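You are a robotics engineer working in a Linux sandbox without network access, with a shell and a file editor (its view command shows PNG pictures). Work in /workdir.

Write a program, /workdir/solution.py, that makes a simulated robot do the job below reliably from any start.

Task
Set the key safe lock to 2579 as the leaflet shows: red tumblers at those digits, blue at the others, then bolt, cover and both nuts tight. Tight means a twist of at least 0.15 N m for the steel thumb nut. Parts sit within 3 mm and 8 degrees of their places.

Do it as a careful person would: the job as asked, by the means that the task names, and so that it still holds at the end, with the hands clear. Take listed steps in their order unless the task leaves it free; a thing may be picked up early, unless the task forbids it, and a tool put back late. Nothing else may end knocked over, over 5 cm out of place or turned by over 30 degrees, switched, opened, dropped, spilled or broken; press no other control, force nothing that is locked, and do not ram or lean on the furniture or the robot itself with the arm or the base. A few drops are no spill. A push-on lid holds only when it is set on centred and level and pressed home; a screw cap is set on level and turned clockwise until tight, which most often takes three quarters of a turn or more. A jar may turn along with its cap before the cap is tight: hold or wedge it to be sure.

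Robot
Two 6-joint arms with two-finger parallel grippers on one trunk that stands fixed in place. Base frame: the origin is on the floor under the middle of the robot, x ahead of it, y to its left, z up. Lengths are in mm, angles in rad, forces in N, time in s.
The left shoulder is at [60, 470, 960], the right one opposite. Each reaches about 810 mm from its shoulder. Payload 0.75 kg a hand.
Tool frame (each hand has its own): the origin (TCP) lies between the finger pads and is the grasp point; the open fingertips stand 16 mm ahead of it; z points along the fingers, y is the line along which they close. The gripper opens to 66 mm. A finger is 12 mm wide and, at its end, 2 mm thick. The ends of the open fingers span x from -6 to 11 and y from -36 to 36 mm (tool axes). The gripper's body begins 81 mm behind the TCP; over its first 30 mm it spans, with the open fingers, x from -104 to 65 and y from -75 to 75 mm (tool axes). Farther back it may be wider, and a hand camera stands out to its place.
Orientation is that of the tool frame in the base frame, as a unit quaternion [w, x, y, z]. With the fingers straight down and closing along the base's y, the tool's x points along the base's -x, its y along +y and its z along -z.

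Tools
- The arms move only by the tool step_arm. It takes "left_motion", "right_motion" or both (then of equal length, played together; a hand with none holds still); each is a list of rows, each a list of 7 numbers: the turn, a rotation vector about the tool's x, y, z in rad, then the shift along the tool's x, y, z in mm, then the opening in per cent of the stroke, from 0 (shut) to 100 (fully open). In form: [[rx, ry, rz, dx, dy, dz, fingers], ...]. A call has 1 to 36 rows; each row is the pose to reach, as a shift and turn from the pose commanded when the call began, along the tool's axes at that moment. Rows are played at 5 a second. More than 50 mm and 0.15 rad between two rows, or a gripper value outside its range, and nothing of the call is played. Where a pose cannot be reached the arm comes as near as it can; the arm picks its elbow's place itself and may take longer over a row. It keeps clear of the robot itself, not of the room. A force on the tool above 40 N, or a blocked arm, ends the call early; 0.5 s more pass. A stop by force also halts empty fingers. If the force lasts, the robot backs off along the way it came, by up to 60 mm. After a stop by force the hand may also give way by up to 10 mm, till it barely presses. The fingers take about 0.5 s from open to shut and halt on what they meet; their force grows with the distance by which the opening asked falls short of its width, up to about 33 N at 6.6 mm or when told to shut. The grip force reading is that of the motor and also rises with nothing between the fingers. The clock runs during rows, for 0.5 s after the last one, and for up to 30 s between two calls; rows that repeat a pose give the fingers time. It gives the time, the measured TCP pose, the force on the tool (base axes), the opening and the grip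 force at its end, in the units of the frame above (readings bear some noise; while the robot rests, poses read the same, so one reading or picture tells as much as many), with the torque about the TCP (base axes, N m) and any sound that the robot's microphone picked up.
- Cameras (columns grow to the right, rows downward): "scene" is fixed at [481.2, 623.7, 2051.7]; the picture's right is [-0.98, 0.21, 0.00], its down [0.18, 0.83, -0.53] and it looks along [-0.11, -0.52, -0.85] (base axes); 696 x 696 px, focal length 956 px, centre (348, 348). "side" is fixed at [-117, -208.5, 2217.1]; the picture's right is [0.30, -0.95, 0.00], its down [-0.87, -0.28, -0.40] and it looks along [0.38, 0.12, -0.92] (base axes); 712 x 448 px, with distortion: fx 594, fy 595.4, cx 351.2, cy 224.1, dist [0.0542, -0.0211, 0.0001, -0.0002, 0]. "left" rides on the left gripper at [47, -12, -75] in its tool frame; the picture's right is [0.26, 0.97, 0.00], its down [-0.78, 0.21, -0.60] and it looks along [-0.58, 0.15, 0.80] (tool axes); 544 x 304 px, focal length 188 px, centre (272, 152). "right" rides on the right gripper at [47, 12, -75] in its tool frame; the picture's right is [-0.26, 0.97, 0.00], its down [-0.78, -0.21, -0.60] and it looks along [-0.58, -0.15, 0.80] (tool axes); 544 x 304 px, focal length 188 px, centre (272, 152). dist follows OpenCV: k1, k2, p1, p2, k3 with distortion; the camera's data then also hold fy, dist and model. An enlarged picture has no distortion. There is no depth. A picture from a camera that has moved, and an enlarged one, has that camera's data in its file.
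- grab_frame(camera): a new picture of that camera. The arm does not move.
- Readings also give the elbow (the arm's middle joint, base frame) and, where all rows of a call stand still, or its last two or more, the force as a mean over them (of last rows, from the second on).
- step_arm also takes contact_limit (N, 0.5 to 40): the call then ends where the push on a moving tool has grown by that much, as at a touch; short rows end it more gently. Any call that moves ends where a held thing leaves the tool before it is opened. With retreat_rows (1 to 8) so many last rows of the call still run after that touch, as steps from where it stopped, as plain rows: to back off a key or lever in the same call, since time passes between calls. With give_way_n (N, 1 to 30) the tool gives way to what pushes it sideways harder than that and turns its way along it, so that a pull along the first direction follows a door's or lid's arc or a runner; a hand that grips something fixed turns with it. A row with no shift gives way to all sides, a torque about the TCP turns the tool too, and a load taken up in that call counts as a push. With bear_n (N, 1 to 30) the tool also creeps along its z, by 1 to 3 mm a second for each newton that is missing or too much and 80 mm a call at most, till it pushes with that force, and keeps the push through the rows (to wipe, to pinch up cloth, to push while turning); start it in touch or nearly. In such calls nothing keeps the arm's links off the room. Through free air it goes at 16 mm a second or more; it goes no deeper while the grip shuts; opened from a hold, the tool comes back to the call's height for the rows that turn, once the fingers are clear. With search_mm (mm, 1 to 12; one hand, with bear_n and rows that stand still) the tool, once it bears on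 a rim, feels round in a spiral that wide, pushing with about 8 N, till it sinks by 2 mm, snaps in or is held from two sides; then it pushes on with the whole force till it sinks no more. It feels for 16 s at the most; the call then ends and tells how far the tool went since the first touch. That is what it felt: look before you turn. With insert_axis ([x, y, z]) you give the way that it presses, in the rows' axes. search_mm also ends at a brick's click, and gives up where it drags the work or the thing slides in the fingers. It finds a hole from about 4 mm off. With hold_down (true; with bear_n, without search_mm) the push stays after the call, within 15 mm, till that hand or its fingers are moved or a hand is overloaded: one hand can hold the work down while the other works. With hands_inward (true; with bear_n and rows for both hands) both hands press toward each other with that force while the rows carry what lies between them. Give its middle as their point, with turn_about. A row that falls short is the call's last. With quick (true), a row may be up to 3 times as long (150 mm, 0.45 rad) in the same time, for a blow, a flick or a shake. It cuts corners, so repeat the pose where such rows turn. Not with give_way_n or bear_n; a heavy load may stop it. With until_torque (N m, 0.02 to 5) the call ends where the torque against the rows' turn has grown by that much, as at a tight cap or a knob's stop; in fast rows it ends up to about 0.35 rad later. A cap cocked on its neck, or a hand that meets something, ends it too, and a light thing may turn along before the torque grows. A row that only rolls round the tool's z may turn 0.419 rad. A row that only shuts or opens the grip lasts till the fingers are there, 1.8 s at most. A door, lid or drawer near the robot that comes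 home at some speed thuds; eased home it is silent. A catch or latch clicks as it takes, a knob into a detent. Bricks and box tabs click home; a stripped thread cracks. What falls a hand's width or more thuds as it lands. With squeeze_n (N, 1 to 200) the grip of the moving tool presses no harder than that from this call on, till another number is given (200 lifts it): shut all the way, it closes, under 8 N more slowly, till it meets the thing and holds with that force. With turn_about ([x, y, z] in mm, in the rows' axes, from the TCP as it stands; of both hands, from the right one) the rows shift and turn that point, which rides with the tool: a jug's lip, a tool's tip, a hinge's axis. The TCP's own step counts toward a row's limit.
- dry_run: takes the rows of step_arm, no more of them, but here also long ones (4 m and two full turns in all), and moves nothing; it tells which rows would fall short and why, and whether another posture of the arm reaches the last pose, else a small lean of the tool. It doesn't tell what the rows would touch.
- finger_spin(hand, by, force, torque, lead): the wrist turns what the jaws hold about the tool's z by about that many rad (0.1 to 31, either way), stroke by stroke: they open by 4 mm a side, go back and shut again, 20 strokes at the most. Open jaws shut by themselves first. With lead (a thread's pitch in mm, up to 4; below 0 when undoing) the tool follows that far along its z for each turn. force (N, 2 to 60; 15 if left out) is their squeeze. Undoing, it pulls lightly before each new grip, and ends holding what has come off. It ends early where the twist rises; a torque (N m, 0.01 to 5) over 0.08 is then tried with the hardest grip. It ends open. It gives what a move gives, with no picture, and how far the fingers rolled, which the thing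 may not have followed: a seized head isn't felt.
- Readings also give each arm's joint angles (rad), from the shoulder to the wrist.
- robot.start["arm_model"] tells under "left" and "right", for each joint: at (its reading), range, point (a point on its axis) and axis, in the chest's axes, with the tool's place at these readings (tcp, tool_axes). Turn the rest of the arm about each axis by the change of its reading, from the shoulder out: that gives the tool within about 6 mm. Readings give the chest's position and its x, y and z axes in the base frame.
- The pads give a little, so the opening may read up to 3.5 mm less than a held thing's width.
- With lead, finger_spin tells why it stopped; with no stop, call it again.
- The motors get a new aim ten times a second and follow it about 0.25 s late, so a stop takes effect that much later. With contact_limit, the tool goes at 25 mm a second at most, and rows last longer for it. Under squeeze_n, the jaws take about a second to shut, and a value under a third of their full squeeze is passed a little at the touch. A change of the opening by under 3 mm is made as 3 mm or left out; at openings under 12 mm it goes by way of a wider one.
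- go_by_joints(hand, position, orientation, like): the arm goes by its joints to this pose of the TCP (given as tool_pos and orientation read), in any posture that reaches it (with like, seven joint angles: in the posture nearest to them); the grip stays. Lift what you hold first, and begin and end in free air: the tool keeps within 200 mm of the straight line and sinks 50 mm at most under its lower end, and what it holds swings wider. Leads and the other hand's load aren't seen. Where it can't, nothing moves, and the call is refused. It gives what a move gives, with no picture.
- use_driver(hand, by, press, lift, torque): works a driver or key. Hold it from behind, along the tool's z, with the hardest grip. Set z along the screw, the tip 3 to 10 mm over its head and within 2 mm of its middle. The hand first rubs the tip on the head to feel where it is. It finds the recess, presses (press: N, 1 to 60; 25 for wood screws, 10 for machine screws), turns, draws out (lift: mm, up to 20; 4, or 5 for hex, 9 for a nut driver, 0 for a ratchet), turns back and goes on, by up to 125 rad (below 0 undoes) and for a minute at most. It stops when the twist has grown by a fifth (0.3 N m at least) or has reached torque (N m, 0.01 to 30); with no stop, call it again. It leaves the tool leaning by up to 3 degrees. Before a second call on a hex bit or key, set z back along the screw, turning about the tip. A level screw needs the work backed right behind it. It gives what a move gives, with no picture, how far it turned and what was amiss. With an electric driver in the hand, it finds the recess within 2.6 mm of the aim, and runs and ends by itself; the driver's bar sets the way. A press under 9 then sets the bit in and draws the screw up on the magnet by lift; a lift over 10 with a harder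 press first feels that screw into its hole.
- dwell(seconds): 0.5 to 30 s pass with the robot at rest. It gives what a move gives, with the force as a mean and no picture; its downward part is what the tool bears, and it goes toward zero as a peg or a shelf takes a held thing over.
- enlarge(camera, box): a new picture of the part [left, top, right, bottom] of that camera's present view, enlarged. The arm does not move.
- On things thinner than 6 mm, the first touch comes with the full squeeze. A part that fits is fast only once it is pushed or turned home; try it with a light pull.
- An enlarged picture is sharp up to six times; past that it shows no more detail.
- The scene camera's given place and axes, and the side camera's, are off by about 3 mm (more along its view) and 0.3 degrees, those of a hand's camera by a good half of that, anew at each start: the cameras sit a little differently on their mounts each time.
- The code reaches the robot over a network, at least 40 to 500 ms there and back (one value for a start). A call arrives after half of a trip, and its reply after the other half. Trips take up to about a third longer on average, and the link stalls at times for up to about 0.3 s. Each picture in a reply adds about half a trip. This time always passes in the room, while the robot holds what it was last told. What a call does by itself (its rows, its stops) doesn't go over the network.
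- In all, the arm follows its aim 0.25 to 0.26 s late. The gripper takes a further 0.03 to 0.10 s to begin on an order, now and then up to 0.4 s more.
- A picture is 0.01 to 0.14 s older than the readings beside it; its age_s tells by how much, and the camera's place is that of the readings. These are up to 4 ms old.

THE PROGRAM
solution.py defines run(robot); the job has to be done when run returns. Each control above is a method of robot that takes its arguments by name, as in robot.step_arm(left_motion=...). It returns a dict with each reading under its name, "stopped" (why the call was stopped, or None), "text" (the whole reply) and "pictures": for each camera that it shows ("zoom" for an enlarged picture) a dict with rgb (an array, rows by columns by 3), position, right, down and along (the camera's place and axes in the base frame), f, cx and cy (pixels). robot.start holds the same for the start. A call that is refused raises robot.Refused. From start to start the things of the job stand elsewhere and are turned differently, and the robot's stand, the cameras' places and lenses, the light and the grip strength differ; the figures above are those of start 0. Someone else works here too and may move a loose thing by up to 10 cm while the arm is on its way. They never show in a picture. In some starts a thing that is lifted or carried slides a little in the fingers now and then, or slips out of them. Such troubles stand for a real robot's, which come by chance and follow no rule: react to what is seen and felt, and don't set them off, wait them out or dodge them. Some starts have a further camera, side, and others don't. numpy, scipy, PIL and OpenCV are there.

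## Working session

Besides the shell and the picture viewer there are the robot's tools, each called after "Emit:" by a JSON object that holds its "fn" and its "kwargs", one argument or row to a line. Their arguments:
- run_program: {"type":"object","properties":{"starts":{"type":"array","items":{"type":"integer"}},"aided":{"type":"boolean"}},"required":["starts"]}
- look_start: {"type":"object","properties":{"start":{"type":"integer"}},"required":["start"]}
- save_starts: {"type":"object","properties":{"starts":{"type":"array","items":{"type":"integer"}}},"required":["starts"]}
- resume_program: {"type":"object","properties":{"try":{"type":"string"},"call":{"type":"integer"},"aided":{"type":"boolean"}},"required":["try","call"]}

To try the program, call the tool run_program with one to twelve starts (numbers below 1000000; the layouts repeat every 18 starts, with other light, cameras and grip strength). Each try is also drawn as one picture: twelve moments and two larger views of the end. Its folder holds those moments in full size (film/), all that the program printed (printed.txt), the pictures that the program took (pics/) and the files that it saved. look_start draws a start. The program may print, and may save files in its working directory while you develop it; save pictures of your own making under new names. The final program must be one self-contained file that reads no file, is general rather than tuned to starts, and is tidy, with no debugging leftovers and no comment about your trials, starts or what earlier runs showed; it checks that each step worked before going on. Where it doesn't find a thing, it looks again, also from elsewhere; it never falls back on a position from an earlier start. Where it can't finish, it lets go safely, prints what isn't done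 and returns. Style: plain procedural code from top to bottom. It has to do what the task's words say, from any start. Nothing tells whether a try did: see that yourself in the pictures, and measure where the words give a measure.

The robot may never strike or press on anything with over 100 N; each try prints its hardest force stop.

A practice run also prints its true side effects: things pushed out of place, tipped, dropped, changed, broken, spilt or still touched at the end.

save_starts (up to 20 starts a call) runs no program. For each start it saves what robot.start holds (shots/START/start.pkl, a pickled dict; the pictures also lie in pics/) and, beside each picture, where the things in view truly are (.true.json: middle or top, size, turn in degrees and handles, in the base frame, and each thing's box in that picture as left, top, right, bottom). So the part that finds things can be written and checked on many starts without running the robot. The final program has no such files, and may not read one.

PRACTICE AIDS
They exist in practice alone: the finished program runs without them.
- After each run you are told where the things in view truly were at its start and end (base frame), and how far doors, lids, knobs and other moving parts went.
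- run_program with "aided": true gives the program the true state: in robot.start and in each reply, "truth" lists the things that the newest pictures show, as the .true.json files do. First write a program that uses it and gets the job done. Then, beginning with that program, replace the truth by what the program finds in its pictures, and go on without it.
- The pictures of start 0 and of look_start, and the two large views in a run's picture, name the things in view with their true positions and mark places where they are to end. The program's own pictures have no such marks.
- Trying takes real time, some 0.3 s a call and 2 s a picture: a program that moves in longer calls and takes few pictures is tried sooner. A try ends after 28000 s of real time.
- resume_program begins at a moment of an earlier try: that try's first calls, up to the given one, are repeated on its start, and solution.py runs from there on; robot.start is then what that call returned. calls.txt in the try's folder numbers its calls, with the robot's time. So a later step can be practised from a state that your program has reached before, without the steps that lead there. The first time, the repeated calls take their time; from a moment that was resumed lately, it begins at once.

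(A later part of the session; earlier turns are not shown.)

```bash
cd /workdir && ls && wc -l src/* exp/* && cat src/10_geometry.py src/20_motion.py
```

```text
dev.py
exp
lib0.py
mk.sh
pics
runs
shots
solution.py
src
start0
t1.py
t10.py
t11.py
t12.py
t13.py
t14.py
t15.py
t16.py
t17.py
t2.py
t3.py
t4.py
t5.py
t6.py
t7.py
t8.py
t9.py
tools_log.py
tools_montage.py
tools_reach.py
tools_truth.py
tools_view.py
v
  173 src/10_geometry.py
   66 src/20_motion.py
  336 src/30_vision.py
   53 src/35_calibrate.py
   45 src/37_find.py
   98 src/40_travel.py
   59 src/45_survey.py
   48 exp/base.py
   68 exp/collect.py
   24 exp/e1.py
   36 exp/e2.py
   40 exp/e3.py
   36 exp/harness.py
   45 exp/kin.py
   19 exp/s1.py
   68 exp/vis.py
 1214 total
"""Set the key safe lock to 2579: red tumblers, blue tumblers, bolt, cover, two nuts.

Lengths are in mm and angles in rad. A pose is a 4 x 4 matrix. A body is a pose and half sizes.
"""
from itertools import product
from types import SimpleNamespace

import cv2
import numpy as np
from scipy.optimize import least_squares
from scipy.spatial.transform import Rotation

X, Y, Z = np.eye(3)
CORNERS = np.array(list(product((-1.0, 1.0), repeat=3)))

BENCH = 905.0                                   # height of the bench top
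DOOR_TOP = BENCH + 28
STROKE = 66.0                                   # widest opening of the fingers
TIP = np.array([4.1, 0.0, 15.5])                # middle of the fingers' ends, tool frame
SIDE = {"left": -1, "right": 1}
JOINT_LOW = np.array([-2.0, -1.75, 0.42, -1.9, 0.25, -3.0])
JOINT_HIGH = np.array([2.0, 1.18, 2.7, 1.9, 2.15, 3.0])
UPPER_ARM, BEND, FOREARM, HAND = np.hypot(300, 60), np.arctan2(60, 300), 300.0, 200.0

cell = SimpleNamespace()                        # the robot and all that is known of the bench


# ---------------------------------------------------------------- poses

def turn(vector):
    return cv2.Rodrigues(np.array(vector, float))[0]


def turn_vector(rotation):
    return Rotation.from_matrix(rotation).as_rotvec()


def pose(position=(0, 0, 0), rotation=np.eye(3)):
    result = np.eye(4)
    result[:3, :3], result[:3, 3] = rotation, position
    return result


def inverse(frame):
    return pose(-frame[:3, :3].T @ frame[:3, 3], frame[:3, :3].T)


def mapped(frame, points):
    return np.asarray(points, float) @ frame[:3, :3].T + frame[:3, 3]


def shifted(frame, shift):
    return pose(shift) @ frame


def nudged(frame, change):
    """The pose after a shift and a turn along its own axes."""
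    return frame @ pose(change[:3], turn(change[3:]))


def change_between(first, second):
    relative = inverse(first) @ second
    return np.r_[relative[:3, 3], turn_vector(relative[:3, :3])]


def unit(vectors):
    return vectors / (np.linalg.norm(vectors, axis=-1, keepdims=True) + 1e-12)


def distance_to_body(body, points):
    """Distance of points from a box, negative inside."""
    frame, half = body
    beyond = np.abs((points - frame[:3, 3]) @ frame[:3, :3]) - half
    return np.linalg.norm(np.maximum(beyond, 0), axis=-1) + np.minimum(beyond.max(-1), 0)


# ---------------------------------------------------------------- the arms' geometry

def shoulder(hand):
    return np.array([60.0, -470.0 * SIDE[hand], 960.0])


def tool_as_read(hand, joints):
    side = SIDE[hand]
    waist = turn(Z * side * joints[0])
    forearm = waist @ turn(Y * (joints[1] + joints[2]))
    tool = forearm @ turn(Z * side * joints[3]) @ turn(Y * joints[4]) @ turn(Z * side * joints[5])
    elbow = shoulder(hand) + waist @ turn(Y * joints[1]) @ [60.0, 0.0, 300.0]
    return pose(elbow + FOREARM * forearm[:, 2] + HAND * tool[:, 2], tool)


def joints_as_read(hand, tool):
    """Joint angles for a tool pose; beyond reach, the elbow's angle is below its range."""
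    wrist = tool[:3, 3] - HAND * tool[:3, 2] - shoulder(hand)
    cosine = min(1.0, (wrist @ wrist - UPPER_ARM ** 2 - FOREARM ** 2) / (2 * UPPER_ARM * FOREARM))
    elbow, waist = np.arccos(cosine), np.arctan2(wrist[1], wrist[0])
    lean = (np.arctan2(np.hypot(*wrist[:2]), wrist[2])
            - np.arctan2(FOREARM * np.sin(elbow), UPPER_ARM + FOREARM * cosine))
    rest = (turn(Z * waist) @ turn(Y * (lean + elbow))).T @ tool[:3, :3]
    side = SIDE[hand]
    return np.array([side * waist, lean - BEND, elbow + BEND, side * np.arctan2(rest[1, 2], rest[0, 2]),
                     np.arccos(np.clip(rest[2, 2], -1, 1)), side * np.arctan2(rest[2, 1], -rest[2, 0])])


def joint_errors(joints, errors):
    """True minus read angles: an offset for each joint, and sag that grows with gravity's lever."""
    upper, fore = np.sin(joints[1] + BEND), np.sin(joints[1] + joints[2])
    tilt = np.sin(joints[1] + joints[2] + joints[4])
    levers = [0, upper + 0.7 * fore, fore + 0.2 * tilt, np.sin(joints[3]), tilt, 0]
    return errors[:6] + errors[6:12] * levers


def true_tool(hand, joints, errors=None):
    errors = cell.arms[hand].errors if errors is None else errors
    return shifted(tool_as_read(hand, joints + joint_errors(joints, errors)), errors[12:15])


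def joints_for(hand, tool):
    """The readings at which the tool truly has this pose."""
    errors = cell.arms[hand].errors
    angles = joints_as_read(hand, shifted(tool, -errors[12:15]))
    return angles - joint_errors(angles - joint_errors(angles, errors), errors)


def slack(joints):
    """How far the joints are from the nearest end of their ranges."""
    return min((joints - JOINT_LOW).min(), (JOINT_HIGH - joints).min())


def nominal_mount(hand):
    side = SIDE[hand]
    right, along = unit(np.array([-0.256 * side, 0.9667, 0])), unit(np.array([-0.577, -0.153 * side, 0.8023]))
    down = unit(np.cross(along, right))
    return pose([47.2, 12.24 * side, -75.0], np.column_stack([np.cross(down, along), down, along]))


def camera_mount(hand, errors=None):
    errors = cell.arms[hand].errors if errors is None else errors
    return shifted(nudged(nominal_mount(hand), np.r_[0, 0, 0, errors[18:21]]), errors[15:18])


def finger_section(height):
    """Ranges of x and of y (from the pad outward) that a finger takes up so far above its end."""
    front = 9.05 + 0.21 * height + 0.35 * np.clip(height - 52, 0, 16)
    return (max(-0.85 - 0.35 * height, -28), front), (0.1 * height, min(1.65 + 0.4 * height, 24))


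def hand_points(opening):
    """Points on the hand in the tool frame, and the room that each of them needs."""
    points = []
    for height in (0, 3, 6, 10, 14, 18, 23, 28, 34, 42, 52, 66, 80):
        (back, front), pad = finger_section(height)
        for x, y, sign in product(np.linspace(back, front, 4), pad, (-1, 1)):
            points.append([x, sign * (opening / 2 + y), TIP[2] - height, 0.06 * height])
    points += [[x, y, z, 8] for x, z in ((-18, -80), (18, -80), (-33, -100), (33, -100))
               for y in (-75, -38, 0, 38, 75)]
    points += [[x, y, z, 8] for x, z in ((56, -73), (65, -86)) for y in (-22, 0, 22)]
    points += [[x, y, z, 8] for x, z in ((-100, -92), (-113, -115), (-72, -137), (-62, -110)) for y in (-24, 24)]
    points += [[x, y, z, 15] for x, y, z in product((-35, 35), (-35, 35), (-150, -200))]
    points = np.array(points)
    return points[:, :3], points[:, 3]


def clearance(tool, points, room, bodies, cap=25.0):
    """The least gap between points that ride on the tool and the bodies, beyond the room they need."""
    where = mapped(tool, points)
    low, high = where.min(0) - cap - 15, where.max(0) + cap + 15
    gap = cap
    for frame, half in bodies:
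        extent = np.abs(frame[:3, :3]) @ half
        if np.all(frame[:3, 3] + extent > low) and np.all(frame[:3, 3] - extent < high):
            gap = min(gap, (distance_to_body((frame, half), where) - room).min())
    return gap


# ---------------------------------------------------------------- moving

DITHER = np.array([9, 0, 16, 14, 16, 14]) * 1e-3
SHOULDER = np.eye(6)[1]


def note_readings(reply):
    for hand, arm in cell.arms.items():
        w, x, y, z = reply[hand + "_orientation"]
        tool = pose(reply[hand + "_tool_pos"], Rotation.from_quat([x, y, z, w]).as_matrix())
        arm.joints = joints_as_read(hand, tool)
        arm.opening = reply[hand + "_opening"]


def tool_now(hand):
    return true_tool(hand, cell.arms[hand].joints)


def lever(hand, joints):
    """Millimetres by which the tool sinks for a radian at the shoulder."""
    return max(200.0, np.linalg.norm((tool_as_read(hand, joints)[:3, 3] - shoulder(hand))[:2]))


def raised(hand, joints, height):
    return joints - SHOULDER * height / lever(hand, joints)


def play(hand, path, **options):
    """Aim the joints at each row of the path in turn. Returns whether all rows were played."""
    arm = cell.arms[hand]
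    for first in range(0, len(path), 20):
        part = path[first:first + 20]
        start = tool_as_read(hand, arm.aim)
        changes = [change_between(start, tool_as_read(hand, joints)) for joints in part]
        rows = [[float(v) for v in (*change[3:], *change[:3], 100 * arm.grip / STROKE)] for change in changes]
        reply = cell.robot.step_arm(**{hand + "_motion": rows}, **options)
        note_readings(reply)
        if reply["stopped"] or any("out of reach" in key for key in reply):
            arm.aim = arm.joints.copy()
            return False
        arm.aim = part[-1].copy()
    return True


def in_steps(hand, waypoints, step=30.0, angle=0.12):
    """Rows through the waypoints, straight in the joints, none longer than step and angle."""
    path = []
    for first, second in zip(waypoints, waypoints[1:]):
        probes = [tool_as_read(hand, first + (second - first) * share) for share in np.linspace(0, 1, 7)]
        changes = np.array([change_between(a, b) for a, b in zip(probes, probes[1:])])
        count = 6.3 * max(np.linalg.norm(changes[:, :3], axis=1).max() / step,
                          np.linalg.norm(changes[:, 3:], axis=1).max() / angle)
        path += [first + (second - first) * share for share in np.linspace(0, 1, int(count) + 2)[1:]]
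    return path


def glide(hand, joints, step=30.0, **options):
    return play(hand, in_steps(hand, [cell.arms[hand].aim, joints], step), **options)


def set_fingers(hand, opening, **options):
    arm = cell.arms[hand]
    arm.grip = opening
    return play(hand, [arm.aim] * 2, **options)
```

```bash
cd /workdir && cat src/30_vision.py
```

```text
# ---------------------------------------------------------------- the things' shapes
# An edge point is a row: place, tangent, the normals of its two faces, rounding, length it stands for.

def straight_edge(start, end, first, second, spacing, rounding=0.0):
    start, end = np.array(start, float), np.array(end, float)
    length = np.linalg.norm(end - start)
    count = max(2, round(length / spacing))
    inset = rounding * (np.array(first) + second)
    return np.array([[*(start + (end - start) * share - inset), *unit(end - start), *first, *second,
                      rounding, length / count] for share in (np.arange(count) + 1) / (count + 1)])


def box_edges(half, spacing, rounding=0.0, centre=(0, 0, 0)):
    edges = []
    for axis, one, other in product(range(3), (-1, 1), (-1, 1)):
        along, first, second = np.roll(np.eye(3), -axis, axis=0) * [[1], [one], [other]]
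        middle = np.array(centre) + (first + second) * half
        edges.append(straight_edge(middle - along * half, middle + along * half, first, second, spacing, rounding))
    return np.vstack(edges)


def hole_edges(centre, half_x, half_y, spacing):
    half, centre = np.array([half_x, half_y, 0]), centre - 0.2 * Z
    return np.vstack([straight_edge(centre + (out - along) * half, centre + (out + along) * half, Z, -out, spacing)
                      for out, along in ((X, Y), (-X, Y), (Y, X), (-Y, X))])


def ring_edges(centre, radius, count, face=Z, wall=1):
    outs = [np.array([np.cos(angle), np.sin(angle), 0]) for angle in np.arange(count) * 2 * np.pi / count]
    return np.array([[*(centre + radius * out), *np.cross(Z, out), *face, *(wall * out), 0,
                      2 * np.pi * radius / count] for out in outs])


def box(centre, half):
    return pose(centre), np.array(half, float)


# The door's frame lies in the middle of its top face, with the digit 1 toward +x and +y.
SLOTS = {digit: np.array([17.0 if index < 5 else -17.0, 55.0 - 22 * (index % 5), 0])
         for index, digit in enumerate("1234567890")}
POCKET = np.array([0, -79.0, 0])
STUDS = [np.array([0, 75.0, 0]), np.array([0, -53.0, 0])]
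STUD_HEIGHT = 31.0
BLOCK_HOLES = [np.array([x, y, 7.5]) for x in (-24.0, 24.0) for y in np.arange(-2, 3) * 34.0]
COVER_HOLES = [np.array([0, y, 8.0]) for y in (64.0, -64.0)]
TUMBLER, BOLT, NUT = np.array([6, 4, 14.0]), np.array([15, 7, 14.0]), np.array([11, 11, 7.5])
COVER, RIB, TRAY = np.array([29, 77, 8.0]), np.array([6, 25, 7.0]), np.array([60, 80, 22.0])
LEAFLET_LEAN = turn(Y * np.radians(30))         # its frame lies in the middle of its lower edge
LEAFLET_FACE = np.array([[0, 210, 0], [0, -210, 0], [0, -210, 306], [0, 210, 306.0]])

EDGES = {
    "door": np.vstack([box_edges([41, 93, 9], 4, 0.3, [0, 0, -9]), hole_edges(POCKET, 15.4, 7.4, 2.5)]
                      + [hole_edges(slot, 6.4, 4.4, 2.5) for slot in SLOTS.values()]),
    "block": np.vstack([box_edges([43, 85, 7.5], 6)] + [hole_edges(hole, 6.8, 4.8, 4) for hole in BLOCK_HOLES]),
    "leaflet": np.vstack([straight_edge(LEAFLET_LEAN @ start, LEAFLET_LEAN @ end, -LEAFLET_LEAN[:, 0],
                                        -LEAFLET_LEAN[:, 0], 10)
                          for start, end in zip(LEAFLET_FACE, np.roll(LEAFLET_FACE, 1, axis=0))]),
    "tray": box_edges(TRAY, 8),
    "red": box_edges(TUMBLER, 1.2, 0.6),
    "blue": box_edges(TUMBLER, 1.2, 0.6),
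    "bolt": box_edges(BOLT, 1.6, 0.6),
    "cover": np.vstack([box_edges(COVER, 3, 0.5), box_edges(RIB, 4, 1.0, [0, 0, 15])]
                       + [ring_edges(hole, 3.7, 16, wall=-1) for hole in COVER_HOLES]),
    "nut": np.vstack([ring_edges(7.5 * Z, 10.7, 48), ring_edges(-7.5 * Z, 10.7, 48, -Z),
                      ring_edges(7.5 * Z, 3.7, 20, wall=-1)]),
}
EDGES["door"] = EDGES["door"][EDGES["door"][:, 2] > -1]
BOXES = {
    "door": [box([0, 0, -9], [41, 93, 9]), box([0, 0, -23], [44, 96, 5])]
            + [box(stud + Z * STUD_HEIGHT / 2, [3, 3, STUD_HEIGHT / 2]) for stud in STUDS],
    "block": [box([0, 0, 0], [43, 85, 7.5])],
    "leaflet": [(pose(rotation=LEAFLET_LEAN) @ pose([40, 0, 153]), np.array([40, 210, 153.0])),
                box([120, 0, 90], [65, 210, 90])],
    "tray": [box([0, 0, 0], TRAY)],
    "red": [box([0, 0, 0], TUMBLER)],
    "blue": [box([0, 0, 0], TUMBLER)],
    "bolt": [box([0, 0, 0], BOLT)],
    "cover": [box([0, 0, 0], COVER), box([0, 0, 15], RIB)],
    "nut": [box([0, 0, 0], [10, 10, 7.5])],
}


def bodies_of(things):
    return [(thing.frame @ frame, half) for thing in things for frame, half in BOXES[thing.kind]]


# ---------------------------------------------------------------- pictures

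def camera_frame(camera, picture):
    if camera in SIDE:
        return tool_now(camera) @ camera_mount(camera)
    axes = np.column_stack([picture["right"], picture["down"], picture["along"]])
    return pose(picture["position"], Rotation.from_matrix(axes).as_matrix())


def take(camera, points=None, margin=0):
    """A new picture, enlarged to the points and a margin of pixels round them."""
    if points is None:
        reply = cell.robot.grab_frame(camera=camera)
    else:
        whole = plain_view(camera)
        pixels = project(whole, points)[0]
        low = np.clip(pixels.min(0) - margin, 0, np.subtract(whole.size, 40))
        high = np.clip(pixels.max(0) + margin, low + 40, whole.size)
        reply = cell.robot.enlarge(camera=camera, box=[float(value) for value in (*low, *high)])
    note_readings(reply)
    return as_view(camera, reply["pictures"][camera if points is None else "zoom"])


def plain_view(camera, picture=None):
    """The geometry of a picture; by default, that of the camera's whole picture from where it is now."""
    picture = picture or cell.robot.start["pictures"][camera]
    return SimpleNamespace(camera=camera, frame=camera_frame(camera, picture), focal=picture["f"],
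                           centre=np.array([picture["cx"], picture["cy"]]), size=picture["rgb"].shape[1::-1])


def as_view(camera, picture):
    view = plain_view(camera, picture)
    view.rgb = cv2.GaussianBlur(picture["rgb"].astype(np.float32), (0, 0), 0.7)
    view.colours, view.directions = colour_maps(view.rgb), direction_field(view.rgb)
    view.depth = view.fingers = np.full(view.rgb.shape[:2], 1e4, np.float32)
    if camera in SIDE:
        view.joints, view.opening = cell.arms[camera].joints.copy(), cell.arms[camera].opening
        mask_fingers(view)
    return view


def project(view, points):
    """Pixel and depth of points."""
    local = (points - view.frame[:3, 3].astype(points.dtype)) @ view.frame[:3, :3].astype(points.dtype)
    depth = np.maximum(local[..., 2], 1)
    return local[..., :2] * (view.focal / depth[..., None]) + view.centre.astype(points.dtype), depth


def sample(image, pixels, blend=cv2.INTER_LINEAR):
    """The image at an array of pixels, with zero outside it."""
    return cv2.remap(image, (pixels - 0.5).astype(np.float32), None, blend)


def mask_fingers(view):
    tool = view.frame @ inverse(camera_mount(view.camera))
    for sign, heights in product((-1, 1), ((0, 52), (52, 68), (68, 80))):
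        corners = [[x, sign * (view.opening / 2 + y), TIP[2] - height]
                   for height in heights for x, y in product(*finger_section(height))]
        pixels = project(view, mapped(tool, corners))[0]
        cv2.fillConvexPoly(view.fingers, cv2.convexHull(pixels.astype(np.int32)), 0)


def hide_behind(view, bodies, margin=1.0):
    """Note for each pixel how far the camera sees before a finger or one of the bodies is in the way."""
    width, height = view.size
    pixels = np.mgrid[2:height:4, 2:width:4][::-1].transpose(1, 2, 0)
    rays = np.dstack([(pixels - view.centre) / view.focal, np.ones(pixels.shape[:2])]) @ view.frame[:3, :3].T
    depth = np.full(pixels.shape[:2], 1e4, np.float32)
    for frame, half in bodies:
        origin, way = mapped(inverse(frame), view.frame[:3, 3]), rays @ frame[:3, :3] + 1e-9
        middle, spread = -origin / way, np.abs((half + margin) / way)
        enter, leave = (middle - spread).max(-1), (middle + spread).min(-1)
        depth = np.where((enter < leave) & (enter > 0), np.minimum(depth, enter), depth).astype(np.float32)
    reach = 1 + 2 * int(1.5 + margin * view.focal / 100 * (view.camera in SIDE))
    view.depth = np.minimum(cv2.resize(depth, view.size, interpolation=cv2.INTER_NEAREST),
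                            cv2.erode(view.fingers, np.ones((reach, reach), np.uint8)))


def in_sight(view, pixels, depth):
    return sample(view.depth, pixels, cv2.INTER_NEAREST) > depth - 1


def colour_maps(rgb):
    """From 0 to 1, how well each pixel fits a red and a blue tumbler."""
    red, green, blue = np.log(rgb + 8).transpose(2, 0, 1)
    margins = {"red": np.minimum(red - green - 0.4, red - 2 * green + blue + 0.05),
               "blue": np.minimum(blue - green + 0.02, blue - red + 0.25)}
    return {kind: np.clip(0.5 + 4 * margin, 0, 1) for kind, margin in margins.items()}


def direction_field(rgb):
    """The direction of the picture's edges, as cosine and sine of twice their normal's angle."""
    logs = np.log(rgb + 15)
    across, down = cv2.Sobel(logs, cv2.CV_32F, 1, 0) / 8, cv2.Sobel(logs, cv2.CV_32F, 0, 1) / 8
    field = np.dstack([(across ** 2 - down ** 2).sum(2), (2 * across * down).sum(2)])
    return field / ((across ** 2 + down ** 2).sum(2) + 0.03 ** 2)[..., None]


# ---------------------------------------------------------------- matching shapes to pictures

def facing(view, edges, frame):
    """The edge points on the camera's side of the shape, moved out to their rounded outline."""
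    sight = unit(mapped(inverse(frame), view.frame[:3, 3]) - edges[:, :3])
    faces = np.column_stack([(edges[:, 6:9] * sight).sum(1), (edges[:, 9:12] * sight).sum(1)])
    outward, across = unit(edges[:, 6:9] + edges[:, 9:12]), unit(np.cross(edges[:, 3:6], sight))
    across *= np.sign((across * outward).sum(1, keepdims=True))
    outline = faces.min(1) < 0.1
    seen = faces.max(1) > 0.1
    points = edges[:, :3] + edges[:, 12:13] * np.where(outline[:, None], across, outward)
    return points[seen], edges[seen, 3:6], edges[seen, 13], outline[seen]


def colour_share(views, kind, points):
    """For each row of points, the share of its sightings that have the colour of this kind."""
    total, seen = np.zeros(len(points)), np.zeros(len(points))
    for view, part in product(views, np.array_split(np.arange(len(points)), len(points) // 30000 + 1)):
        pixels, depth = project(view, points[part])
        visible = in_sight(view, pixels, depth)
        total[part] += (sample(view.colours[kind], pixels) * visible).mean(1)
        seen[part] += visible.mean(1)
    return total / (seen + 0.1)


def filled(views, kind, frames):
    """How far tumblers in these poses would be filled with their colour; 1 for other things."""
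    if kind not in ("red", "blue"):
        return np.ones(len(frames))
    inner = np.array(list(product((-0.6, 0.6), (-0.5, 0.5), (-0.85, -0.3, 0.3, 0.85)))) * TUMBLER
    return colour_share(views, kind, inner @ frames[:, :3, :3].transpose(0, 2, 1) + frames[:, None, :3, 3])


def agreement(views, kind, frames, blur, count=60):
    """For each of the poses, how well the thing's edges and colour agree with the views."""
    frames = np.asarray(frames, np.float32)
    edges = EDGES[kind][np.unique(np.linspace(0, len(EDGES[kind]) - 1, count).astype(int))].astype(np.float32)
    total, seen = np.zeros(len(frames)), np.zeros(len(frames))
    for view in views:
        pixels, depth = project(view, frames[:, :3, 3])
        inside = np.flatnonzero(np.all((pixels > -150) & (pixels < np.add(view.size, 150)), axis=1))
        if not len(inside):
            continue
        width = max(0.7, blur * view.focal / np.median(depth[inside]))
        field = cv2.GaussianBlur(view.directions, (0, 0), width) * np.float32(max(1, width / 1.3))
        for part in np.array_split(inside, len(inside) // 2000 + 1):
            turns, places = frames[part, :3, :3].transpose(0, 2, 1), frames[part, None, :3, 3]
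            sight = (view.frame[:3, 3].astype(np.float32) - places) @ frames[part, :3, :3]
            front = np.maximum(sight @ edges[:, 6:9].T, sight @ edges[:, 9:12].T)[:, 0] > 0
            points = edges[:, :3] @ turns + places
            pixels, depth = project(view, points)
            along, down = np.moveaxis(project(view, points + edges[:, 3:6] @ turns)[0] - pixels, 2, 0)
            found = sample(field, pixels)
            match = found[..., 0] * (down ** 2 - along ** 2) - found[..., 1] * 2 * along * down
            visible = front & in_sight(view, pixels, depth)
            total[part] += (np.minimum(match / (along ** 2 + down ** 2 + 1e-6), 1) * visible).sum(1)
            seen[part] += visible.sum(1)
    return total / (seen + 0.25 * len(edges)) + 0.5 * (filled(views, kind, frames) - 1)


def edge_targets(view, edges, frame, reach):
    """Where the picture's nearest clear edge lies across each edge point, within reach (mm)."""
    points, tangents, lengths, outline = facing(view, edges, frame)
    pixels, depth = project(view, mapped(frame, points))
    seen = in_sight(view, pixels[None], depth[None])[0] if len(points) else []
    if not np.any(seen):
        return None
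    points, tangents, lengths, outline, pixels, depth = (v[seen] for v in (points, tangents, lengths, outline,
                                                                         pixels, depth))
    along = unit(project(view, mapped(frame, points + 0.1 * tangents))[0] - pixels)
    normals = along[:, ::-1] * [-1, 1]
    scale = view.focal / np.median(depth)
    span = max(1.5, reach * scale)
    steps = np.arange(-span - 1.5, span + 1.6, 0.5)
    lines = pixels[:, None] + normals[:, None] * steps[:, None]
    profile = sum(sample(view.rgb, lines + shift * along[:, None]) for shift in (-1.5, 0, 1.5)) / 3
    slope = np.linalg.norm(profile[:, 2:] - profile[:, :-2], axis=2)
    before, here, after = slope[:, :-2], slope[:, 1:-1], slope[:, 2:]
    level = cv2.blur(np.linalg.norm(profile, axis=2), (9, 1))[:, 2:-2] + 30
    free = in_sight(view, lines, depth[:, None])[:, 2:-2]
    strength = here / level * ((here >= before) & (here > after) & free)
    best = np.arange(len(points)), (np.sqrt(strength) * np.exp(-(steps[2:-2] / span) ** 2)).argmax(1)
    offset = steps[2:-2][best[1]] + 0.25 * ((after - before) / (2 * here - before - after + 1e-6))[best].clip(-1, 1)
    return SimpleNamespace(view=view, points=points, normals=normals, pixels=pixels + normals * offset[:, None],
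                           lengths=lengths, scale=scale, outline=outline,
                           trust=np.clip((strength[best] - 0.008) / 0.04, 0, 1))


def misfit(targets, frame):
    """Distance in mm of each edge point from its target."""
    pixels = project(targets.view, mapped(frame, targets.points))[0]
    return ((pixels - targets.pixels) * targets.normals).sum(1) / targets.scale


def varied(frame, about, changes):
    """The poses that result from shifts and turns, given in the axes of another pose, about its origin."""
    changes = np.atleast_2d(changes)
    moves = np.tile(np.eye(4), (len(changes), 1, 1))
    moves[:, :3, :3], moves[:, :3, 3] = Rotation.from_rotvec(changes[:, 3:]).as_matrix(), changes[:, :3]
    return about @ moves @ (inverse(about) @ frame)


def fit(views, edges, expected, about, doubt, change=np.zeros(6), reaches=(2.0, 1.2, 0.8, 0.5)):
    """Vary a pose within its doubt until its edges lie on the edges in the views."""
    result = SimpleNamespace(frame=varied(expected, about, change)[0], share=0.0, length=0.0, change=change)
    nudges = np.array([0.01] * 3 + [1e-4] * 3)
    for reach in reaches:
        found = [targets for targets in (edge_targets(view, edges, result.frame, reach) for view in views) if targets]
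        if not found:
            break
        trust, lengths = (np.concatenate([getattr(targets, name) for targets in found])
                          for name in ("trust", "lengths"))
        noise = np.concatenate([np.hypot(np.where(targets.outline, 0.08, 0.16), 0.4 / targets.scale)
                                for targets in found]) + 0.3 * (len(views) > 1)
        for _ in range(3):
            errors, *others = (np.concatenate([misfit(targets, frame) for targets in found])
                               for frame in varied(expected, about, change + np.diag(nudges, -1)[:, :6]))
            slopes = (others - errors).T / nudges
            weights = trust * lengths / 6 / noise ** 2 / (1 + (errors / np.maximum(noise, reach / 4)) ** 2)
            information = slopes.T @ (slopes * weights[:, None])
            change = change - np.linalg.solve(information + np.diag(doubt ** -2),
                                              slopes.T @ (weights * errors) + change / doubt ** 2)
        matched = (lengths * (trust > 0.2) * (np.abs(errors) < 2.2 * noise)).sum()
        result = SimpleNamespace(frame=varied(expected, about, change)[0], share=matched / lengths.sum(),
                                 length=matched, change=change, information=information, found=found)
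    return result


def locate(views, kind, expected, about, doubt, blur=1.5, tries=3):
    """The best fit of a thing whose pose is expected within doubt (three shifts, three turns)."""
    doubt, draw = np.array(doubt, float), np.random.default_rng(0).standard_normal
    changes = draw((4000, 6)) * doubt
    for shrink, softness in ((0.2, blur), (0.07, blur * 0.7), (0, blur * 0.5)):
        scores = (agreement(views, kind, varied(expected, about, changes), softness, 100)
                  - 0.003 * ((changes / doubt) ** 2).sum(1))
        best = changes[np.argsort(-scores)]
        leaders = best[spaced(varied(expected, about, best[:400]), kind, 1.5 * blur, 25)]
        changes = np.vstack([leaders, np.repeat(leaders, 60, 0) + draw((60 * len(leaders), 6)) * doubt * shrink])
    fits = [fit(views, EDGES[kind], expected, about, doubt, change) for change in leaders[:tries]]
    return max(fits, key=lambda result: result.share - 0.004 * ((result.change / doubt) ** 2).sum())


def spaced(frames, kind, distance, count):
    """Indices of those poses that differ from all earlier chosen ones by the distance at some corner."""
    corners = (CORNERS * BOXES[kind][0][1]) @ frames[:, :3, :3].transpose(0, 2, 1) + frames[:, None, :3, 3]
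    chosen, left = [], np.arange(len(frames))
    while len(left) and len(chosen) < count:
        chosen.append(left[0])
        left = left[np.linalg.norm(corners[left] - corners[left[0]], axis=2).max(1) > distance]
    return chosen
```

```bash
cd /workdir && cat src/35_calibrate.py src/37_find.py src/40_travel.py src/45_survey.py exp/s1.py exp/harness.py dev.py
```

```text
# ---------------------------------------------------------------- learning where the hands truly are

ERROR_DOUBT = np.r_[[0.04] * 6, [0.015] * 6, 8, 8, 3, [2.0] * 3, [0.004] * 3]
FINGER_ENDS = np.array([[TIP[0], sign * STROKE / 2, TIP[2]] for sign in (-1, 1)])


def finger_edges(opening):
    def corner(sign, height, front, outer):
        xs, ys = finger_section(height)
        return [xs[front], sign * (opening / 2 + ys[outer]), TIP[2] - height]

    lines = (((0, 0, 0), (0, 1, 0)), ((0, 0, 0), (24, 0, 0)), ((0, 1, 1), (30, 1, 1)))
    return np.vstack([straight_edge(corner(sign, *start), corner(sign, *end), X, -X, 1.0)
                      for sign in (-1, 1) for start, end in lines])


def note_fingers(view):
    """Measure where the fingers stand before their camera. Returns whether they were made out."""
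    view.depth = np.full_like(view.depth, 1e4)
    tool, doubt = view.frame @ inverse(camera_mount(view.camera)), np.r_[[2.0] * 3, [0.003] * 3]
    found = max((fit([view], finger_edges(view.opening), tool, view.frame, doubt, np.r_[across, down, 0, 0, 0, 0],
                     (3, 2, 1, 0.7)) for across, down in product((-2, 0, 2), repeat=2)), key=lambda f: f.length)
    if found.share > 0.7:
        cell.arms[view.camera].finger_ends = mapped(inverse(view.frame) @ found.frame, FINGER_ENDS)
    return found.share > 0.7


def note_door(view, frame):
    """Keep where the door appears from this posture, and how surely, to calibrate the arm by."""
    found = fit([view], EDGES["door"], frame, frame, np.r_[[5.0] * 3, [0.05] * 3], reaches=(1.2, 0.8, 0.6))
    if found.length > 150:
        spread = np.linalg.inv(found.information + np.diag([0.04] * 3 + [400] * 3)) + np.diag([0.1] * 3 + [4e-6] * 3)
        cell.arms[view.camera].sightings.append((view.joints, inverse(view.frame) @ found.frame,
                                                 np.linalg.cholesky(np.linalg.inv(spread)).T))


def calibrate(hand):
    """Fit the arm's errors so that all its sightings of the door and of its fingers agree."""
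    arm = cell.arms[hand]

    def disagreement(scaled):
        errors = scaled * ERROR_DOUBT
        mount = camera_mount(hand, errors)
        parts = [weights @ change_between(seen, inverse(true_tool(hand, joints, errors) @ mount) @ cell.door.frame)
                 for joints, seen, weights in arm.sightings]
        if arm.finger_ends is not None:
            parts.append(((mapped(inverse(mount), FINGER_ENDS) - arm.finger_ends) / [0.2, 0.2, 0.4]).ravel())
        return np.concatenate([scaled, *parts])

    arm.errors = ERROR_DOUBT * least_squares(disagreement, arm.errors / ERROR_DOUBT, loss="soft_l1", f_scale=2.0,
                                             max_nfev=8).x


# ---------------------------------------------------------------- finding things

ON_WIDE_FACE, ON_NARROW_FACE = turn(X * np.pi / 2), turn(Y * np.pi / 2)
RESTS = {"red": (np.eye(3), ON_WIDE_FACE, ON_NARROW_FACE), "blue": (np.eye(3), ON_WIDE_FACE, ON_NARROW_FACE),
         "bolt": (np.eye(3), ON_WIDE_FACE, ON_NARROW_FACE)}


def yaw_of(frame):
    return np.arctan2(frame[1, 0], frame[0, 0])


def grid(xs, ys, height):
    return np.stack(np.meshgrid(xs, ys, [height]), -1).reshape(-1, 3).astype(float)


def poses_at(places, yaws, rest=np.eye(3)):
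    frames = np.array([pose(rotation=turn(Z * yaw) @ rest) for yaw in yaws])[None].repeat(len(places), 0)
    frames[:, :, :3, 3] = np.asarray(places)[:, None]
    return frames.reshape(-1, 4, 4)


def best_matches(views, kind, frames, blur, count, height_doubt=0.7):
    """Refine the most promising of the poses; the results come best first."""
    order = np.argsort(-agreement(views, kind, frames, blur))[:5000]
    doubt, reaches = np.array([4, 4, height_doubt, 0.002, 0.002, 0.2]), blur * np.array([1.5, 1.0, 0.7, 0.5])
    matches = [fit(views, EDGES[kind], frame, pose(frame[:3, 3]), doubt, reaches=reaches)
               for frame in frames[order[spaced(frames[order], kind, 4 * blur, count)]]]
    scores = agreement(views, kind, [match.frame for match in matches], blur / 2, 300)
    for match, score in zip(matches, scores):
        match.kind, match.score = kind, score
    return sorted(matches, key=lambda match: -match.score)


def resting_poses(views, kind, places, step):
    """The poses in which a part may lie or stand on these places."""
    half, frames = BOXES[kind][0][1], []
    yaws = np.arange(0, np.pi, min(0.26, 1.3 * step / half[:2].max())) if kind != "nut" else [0]
    for rest in RESTS.get(kind, [np.eye(3)]):
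        centres = places + Z * (np.abs(rest[2]) @ half)
        if kind in ("red", "blue"):
            centres = centres[colour_share(views, kind, centres[:, None]) > 0.45]
        frames.append(poses_at(centres, yaws, rest))
    return np.concatenate(frames)


# ---------------------------------------------------------------- keeping clear

BENCH_BODY = box([600, 0, BENCH - 53], [500, 1500, 50])
LOW_THINGS = box([600, 0, BENCH], [500, 1500, 32])      # stands for whatever may lie about unseen
FINGERS_DOWN = np.diag([-1.0, 1.0, -1.0])


def obstacles(*but):
    return [BENCH_BODY] + bodies_of(thing for thing in cell.things if not any(thing is other for other in but))


def surface_points(kind):
    shares = np.array([p for p in product((-1, -0.5, 0, 0.5, 1), repeat=3) if abs(p[0]) + abs(p[1]) + abs(p[2]) >= 2])
    return np.vstack([mapped(frame, shares * half) for frame, half in BOXES[kind]])


def riding_points(hand):
    """The points of the hand and of what it holds, with the room that they need."""
    arm = cell.arms[hand]
    points, room = hand_points(max(arm.opening, arm.grip))
    if arm.held:
        load = mapped(arm.hold, surface_points(arm.held.kind))
        points, room = np.vstack([points, load]), np.r_[room, np.zeros(len(load))]
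    return points, room


def travel(hand, goal):
    """Rise, cross over all things and come down to the goal. Returns whether the hand got there."""
    arm = cell.arms[hand]
    other = "left" if hand == "right" else "right"
    if not cell.arms[other].parked and goal is not arm.parking:
        park(other)
    points, room = riding_points(hand)
    bodies = obstacles(arm.held) + [LOW_THINGS]

    def gap(joints):
        return clearance(true_tool(hand, joints), points, room, bodies)

    lifts = [next((lift for lift in range(0, 200, 8) if gap(raised(hand, joints, lift)) >= 20), 0)
             for joints in (arm.aim, goal)]
    for extra in (0, 15, 35, 60, 100, 150, 220):
        start, end = raised(hand, arm.aim, lifts[0] + extra), raised(hand, goal, lifts[1] + extra)
        if all(gap(joints) >= 16 for joints in in_steps(hand, [start, end], 12, 0.06)):
            arm.parked = False
            return play(hand, in_steps(hand, [arm.aim, start, start, end, end], 40) + in_steps(hand, [end, goal], 15)
                        + [goal])
    return False


def park(hand):
    cell.arms[hand].parked = travel(hand, cell.arms[hand].parking)


# ---------------------------------------------------------------- looking from several sides

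def viewpoints(hand, target, distance):
    """Postures in free air from which the hand's camera looks down on the target from this distance."""
    points, room = hand_points(STROKE)
    bodies = obstacles() + [LOW_THINGS]
    leans = [np.zeros(3)] + [turn(Z * way) @ X * lean for way in np.arange(8) * np.pi / 4 for lean in (0.35, 0.75)]
    found = []
    for yaw, lean, aside in product(np.arange(10) * np.pi / 5, leans, (0.22, 0.55)):
        rotation = turn(lean) @ turn(Z * yaw) @ FINGERS_DOWN
        sight = unit(np.array([-aside, -0.08 * SIDE[hand], 1]))
        tool = pose(target - rotation @ (nominal_mount(hand)[:3, 3] + distance * sight), rotation)
        joints = joints_for(hand, tool)
        if (rotation @ sight)[2] < -0.7 and slack(joints) > 0.03 and clearance(tool, points, room, bodies, 35) > 30:
            found.append(joints)
    return found


def tour(hand, places, distance, count):
    """Yield views of the places from postures that differ well and together show the most of them."""
    if cell.arms[hand].grip < STROKE:
        set_fingers(hand, STROKE)
    probe, options = plain_view(hand), []
    probe.opening, probe.fingers = STROKE, np.full(probe.size[::-1], 1e4, np.float32)
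    mask_fingers(probe)
    probe.depth = cv2.erode(probe.fingers, np.ones((9, 9), np.uint8))
    for joints in viewpoints(hand, places.mean(0), distance):
        probe.frame = true_tool(hand, joints) @ camera_mount(hand)
        options.append((joints, in_sight(probe, *project(probe, places[None]))[0], probe.frame[:3, 3]))
    times_seen, used = np.zeros(len(places)), []

    def worth(option):
        joints, visible, eye = option
        novelty = min([np.linalg.norm(eye - other[2]) / distance + np.abs(joints - other[0]).sum() / 8
                       for other in used], default=1)
        return (visible * 0.5 ** times_seen).sum() * novelty / (8 + np.abs(joints - cell.arms[hand].aim).max())

    while options and len(used) < count:
        best = options.pop(int(np.argmax([worth(option) for option in options])))
        if best[1].any() and travel(hand, best[0]):
            used.append(best)
            times_seen += best[1]
            yield take(hand, places[best[1]], 12)


# ---------------------------------------------------------------- the survey

PARTS = {"red": 4, "blue": 6, "bolt": 1, "cover": 1, "nut": 2}
WORK_AREA = (-130, 200), (-400, 440)                    # round the door, in its frame


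def thing(kind, frame):
    return SimpleNamespace(kind=kind, frame=frame, seated=False)


def find_door():
    """Find the door in the scene camera's picture; its place anchors everything else."""
    view = take("scene")
    places = grid(np.arange(250, 650, 3), np.arange(-450, 300, 3), DOOR_TOP)
    rough = best_matches([view], "door", poses_at(places, (-0.06, 0, 0.06)), 2.0, 8, height_doubt=0.01)[0]
    close = take("scene", mapped(rough.frame, CORNERS * [70, 130, 0]))
    shifts = mapped(rough.frame, grid(np.arange(-10, 11), np.arange(-50, 51), 0))
    found = best_matches([close], "door", poses_at(shifts, [yaw_of(rough.frame)]), 1.0, 5, height_doubt=0.01)[0]
    cell.door = thing("door", pose([*found.frame[:2, 3], DOOR_TOP], turn(Z * yaw_of(found.frame))))
    cell.things = [cell.door]
    print("door", cell.door.frame[:3, 3], found.score, found.share)
    for ys in (np.arange(-150, 200, 5), np.arange(-750, -520, 5)):
        places = mapped(cell.door.frame, grid(np.arange(60, 200, 5), ys, BENCH - DOOR_TOP))
        board = best_matches([view], "leaflet", poses_at(places, np.arange(-0.12, 0.13, 0.04)), 4, 6, 0.01)[0]
        print("leaflet", board.frame[:3, 3] - cell.door.frame[:3, 3], yaw_of(board.frame), board.score, board.share)
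        cell.things.append(thing("leaflet", board.frame))
    return found.share > 0.7


def learn_arm(hand):
    """Calibrate an arm on its own fingers and on the door, seen from several sides."""
    arm = cell.arms[hand]
    note_fingers(take(hand, mapped(tool_now(hand), FINGER_ENDS), 40))
    calibrate(hand)
    places = mapped(cell.door.frame, grid(np.linspace(-55, 55, 7), np.linspace(-105, 105, 13), 0))
    for view in tour(hand, places, 200, 6):
        hide_behind(view, [])
        doubt = np.array([7, 7, 7, 0.07, 0.07, 0.07]) / (1 + min(2, len(arm.sightings)))
        found = locate([view], "door", cell.door.frame, view.frame, doubt, 2.5, 6)
        print(hand, "door view", found.share, found.length, found.change)
        if found.share > 0.75:
            note_door(view, found.frame)
            calibrate(hand)
    return len(arm.sightings) >= 3


def bench_places(xs, ys, step):
    """Places on the bench round the door, but for those under the leaflets."""
    places = mapped(cell.door.frame, grid(np.arange(*xs, step), np.arange(*ys, step), BENCH - DOOR_TOP))
    for board in (thing for thing in cell.things if thing.kind == "leaflet"):
        local = mapped(inverse(board.frame), places)
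        places = places[(local[:, 0] < 0) | (np.abs(local[:, 1]) > 210)]
    return places


def nearer_hand(place):
    return min(SIDE, key=lambda hand: np.linalg.norm(place - shoulder(hand)))


def run(robot):
    cell.robot, cell.things = robot, []
    cell.arms = {hand: SimpleNamespace(errors=np.zeros(21), sightings=[], finger_ends=None, grip=STROKE, held=None,
                                       parked=False) for hand in SIDE}
    note_readings(robot.start)
    for hand, arm in cell.arms.items():
        arm.aim = arm.joints.copy()
        arm.parking = joints_as_read(hand, pose([250, -470 * SIDE[hand], 1100], FINGERS_DOWN))
    for hand in SIDE:
        park(hand)
    find_door()
    for hand in ("right", "left"):
        learn_arm(hand)
        for y in range(-400, 440, 210):
            places = bench_places(WORK_AREA[0], (y, y + 211), 15) + 15 * Z
            if nearer_hand(places.mean(0)) == hand:
                for view in tour(hand, places, 260, 3): pass


# ======== practice harness
import pickle, time as _time, traceback
np.set_printoptions(precision=2, suppress=True, linewidth=170)
LOG = []
class Spy:
    def __init__(s, robot): s.robot, s.start, s.Refused, s.n, s.truth, s.t = robot, robot.start, robot.Refused, 0, {}, 0
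    def __getattr__(s, name):
        def call(**k):
            r = getattr(s.robot, name)(**k); s.n += 1; s.t = r.get('time', s.t); s.last = r
            if r.get('pictures'): s.truth = r.get('truth') or []
            if r.get('stopped') or 'sound' in r['text']: print('   [%d] %s' % (s.n, name), r.get('stopped'), [l for l in r['text'].split('\n') if 'sound' in l])
            LOG.append(dict(what='call', n=s.n, name=name, args=k, reply={a: b for a, b in r.items() if a not in ('pictures', 'truth')}, aims={h: a.aim.copy() for h, a in cell.arms.items()}))
            return r
        return call
_as_view = as_view
def as_view(camera, picture):
    v = _as_view(camera, picture); q = dict(picture); q['rgb'] = cv2.imencode('.png', picture['rgb'])[1]; a = cell.arms.get(camera)
    v.id = cell.robot.n
    LOG.append(dict(what='view', n=v.id, tag=traceback.extract_stack()[-3].name + '/' + traceback.extract_stack()[-4].name, cam=camera, pic=q, frame=v.frame, truth=cell.robot.truth, joints=a and a.joints.copy(), opening=a and a.opening, errors=a and a.errors.copy(),
                    things=[dict(vars(t)) for t in getattr(cell, 'things', [])], held=a and a.held and (a.held.kind, a.hold.copy())))
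    return v
_locate = locate
def locate(views, kind, expected, about, doubt, *a, **k):
    r = _locate(views, kind, expected, about, doubt, *a, **k)
    LOG.append(dict(what='fit', n=views[0].id, kind=kind, expected=expected, about=about, doubt=doubt, frame=r.frame, share=r.share, length=r.length))
    return r
def save_state(name):
    pickle.dump({k: v for k, v in vars(cell).items() if k != 'robot'}, open(name, 'wb'))
_run = run
def run(robot):
    try: _run(Spy(robot))
    except Exception: print(traceback.format_exc())
    finally:
        pickle.dump(LOG, open('log.pkl', 'wb')); save_state('state.pkl'); print('calls', cell.robot.n, 'time', cell.robot.t)
import glob,pickle,cv2,numpy as np
for f in sorted(glob.glob('/workdir/src/*.py')): exec(compile(open(f).read(),f,'exec'))
from tools_view import sheet
from tools_log import load
def fresh():
    cell.arms={h:SimpleNamespace(errors=np.zeros(21),grip=66,joints=np.zeros(6),opening=66,sightings=[],finger_ends=None) for h in SIDE}
def view_of(e):
    if e['cam'] in SIDE: a=cell.arms[e['cam']]; a.joints=e['joints']; a.opening=e['opening']
    return as_view(e['cam'],e['pic'])
def overlay(view,items,s=1,dim=True):
    im=view.rgb.copy()
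    if dim: im[view.depth<1]=im[view.depth<1]*.7+[0,30,30]
    im=cv2.resize(np.clip(im,0,255).astype(np.uint8),None,fx=s,fy=s,interpolation=cv2.INTER_CUBIC)
    for edges,frame in items:
        if isinstance(edges,str): edges=EDGES[edges]
        p,_,_,o=facing(view,edges,frame)
        if not len(p): continue
        uv,d=project(view,mapped(frame,p)); ok=in_sight(view,uv[None],d[None])[0]
        for (u,v),k,oo in zip(uv,ok,o):
            if abs(u)<2000 and abs(v)<2000: cv2.circle(im,(int((u*s-.5)*16),int((v*s-.5)*16)),12,((0,255,0) if oo else (255,255,255)) if k else (255,0,255),-1,cv2.LINE_AA,4)
    return im
fresh()
def plot(panels,out='v/a.png',W=1700,H=190,marks=None):
    im=np.full((H*len(panels),W,3),255,np.uint8)
    for k,series in enumerate(panels):
        cv2.line(im,(0,k*H+H//2),(W,k*H+H//2),(200,200,200)); cv2.line(im,(0,k*H),(W,k*H),(0,0,0))
        for i,(y,c) in enumerate(zip(series,[(200,0,0),(0,0,220),(0,150,0)])):
            y=np.array(y,float); m=np.abs(y).max()+1e-9
            P=np.c_[np.linspace(60,W-10,len(y)),k*H+H/2-y/m*(H/2-6)].astype(np.int32)
            cv2.polylines(im,[P],False,c,1,cv2.LINE_AA)
            for p in P: cv2.circle(im,tuple(p),2,c,-1)
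            cv2.putText(im,'%.3g'%m,(2,k*H+15+15*i),0,.45,c,1,cv2.LINE_AA)
            for j,t in (marks or {}).items(): cv2.putText(im,t,(int(P[j,0]),k*H+H-4),0,.45,(0,0,0),1,cv2.LINE_AA)
    cv2.imwrite(out,im)
```

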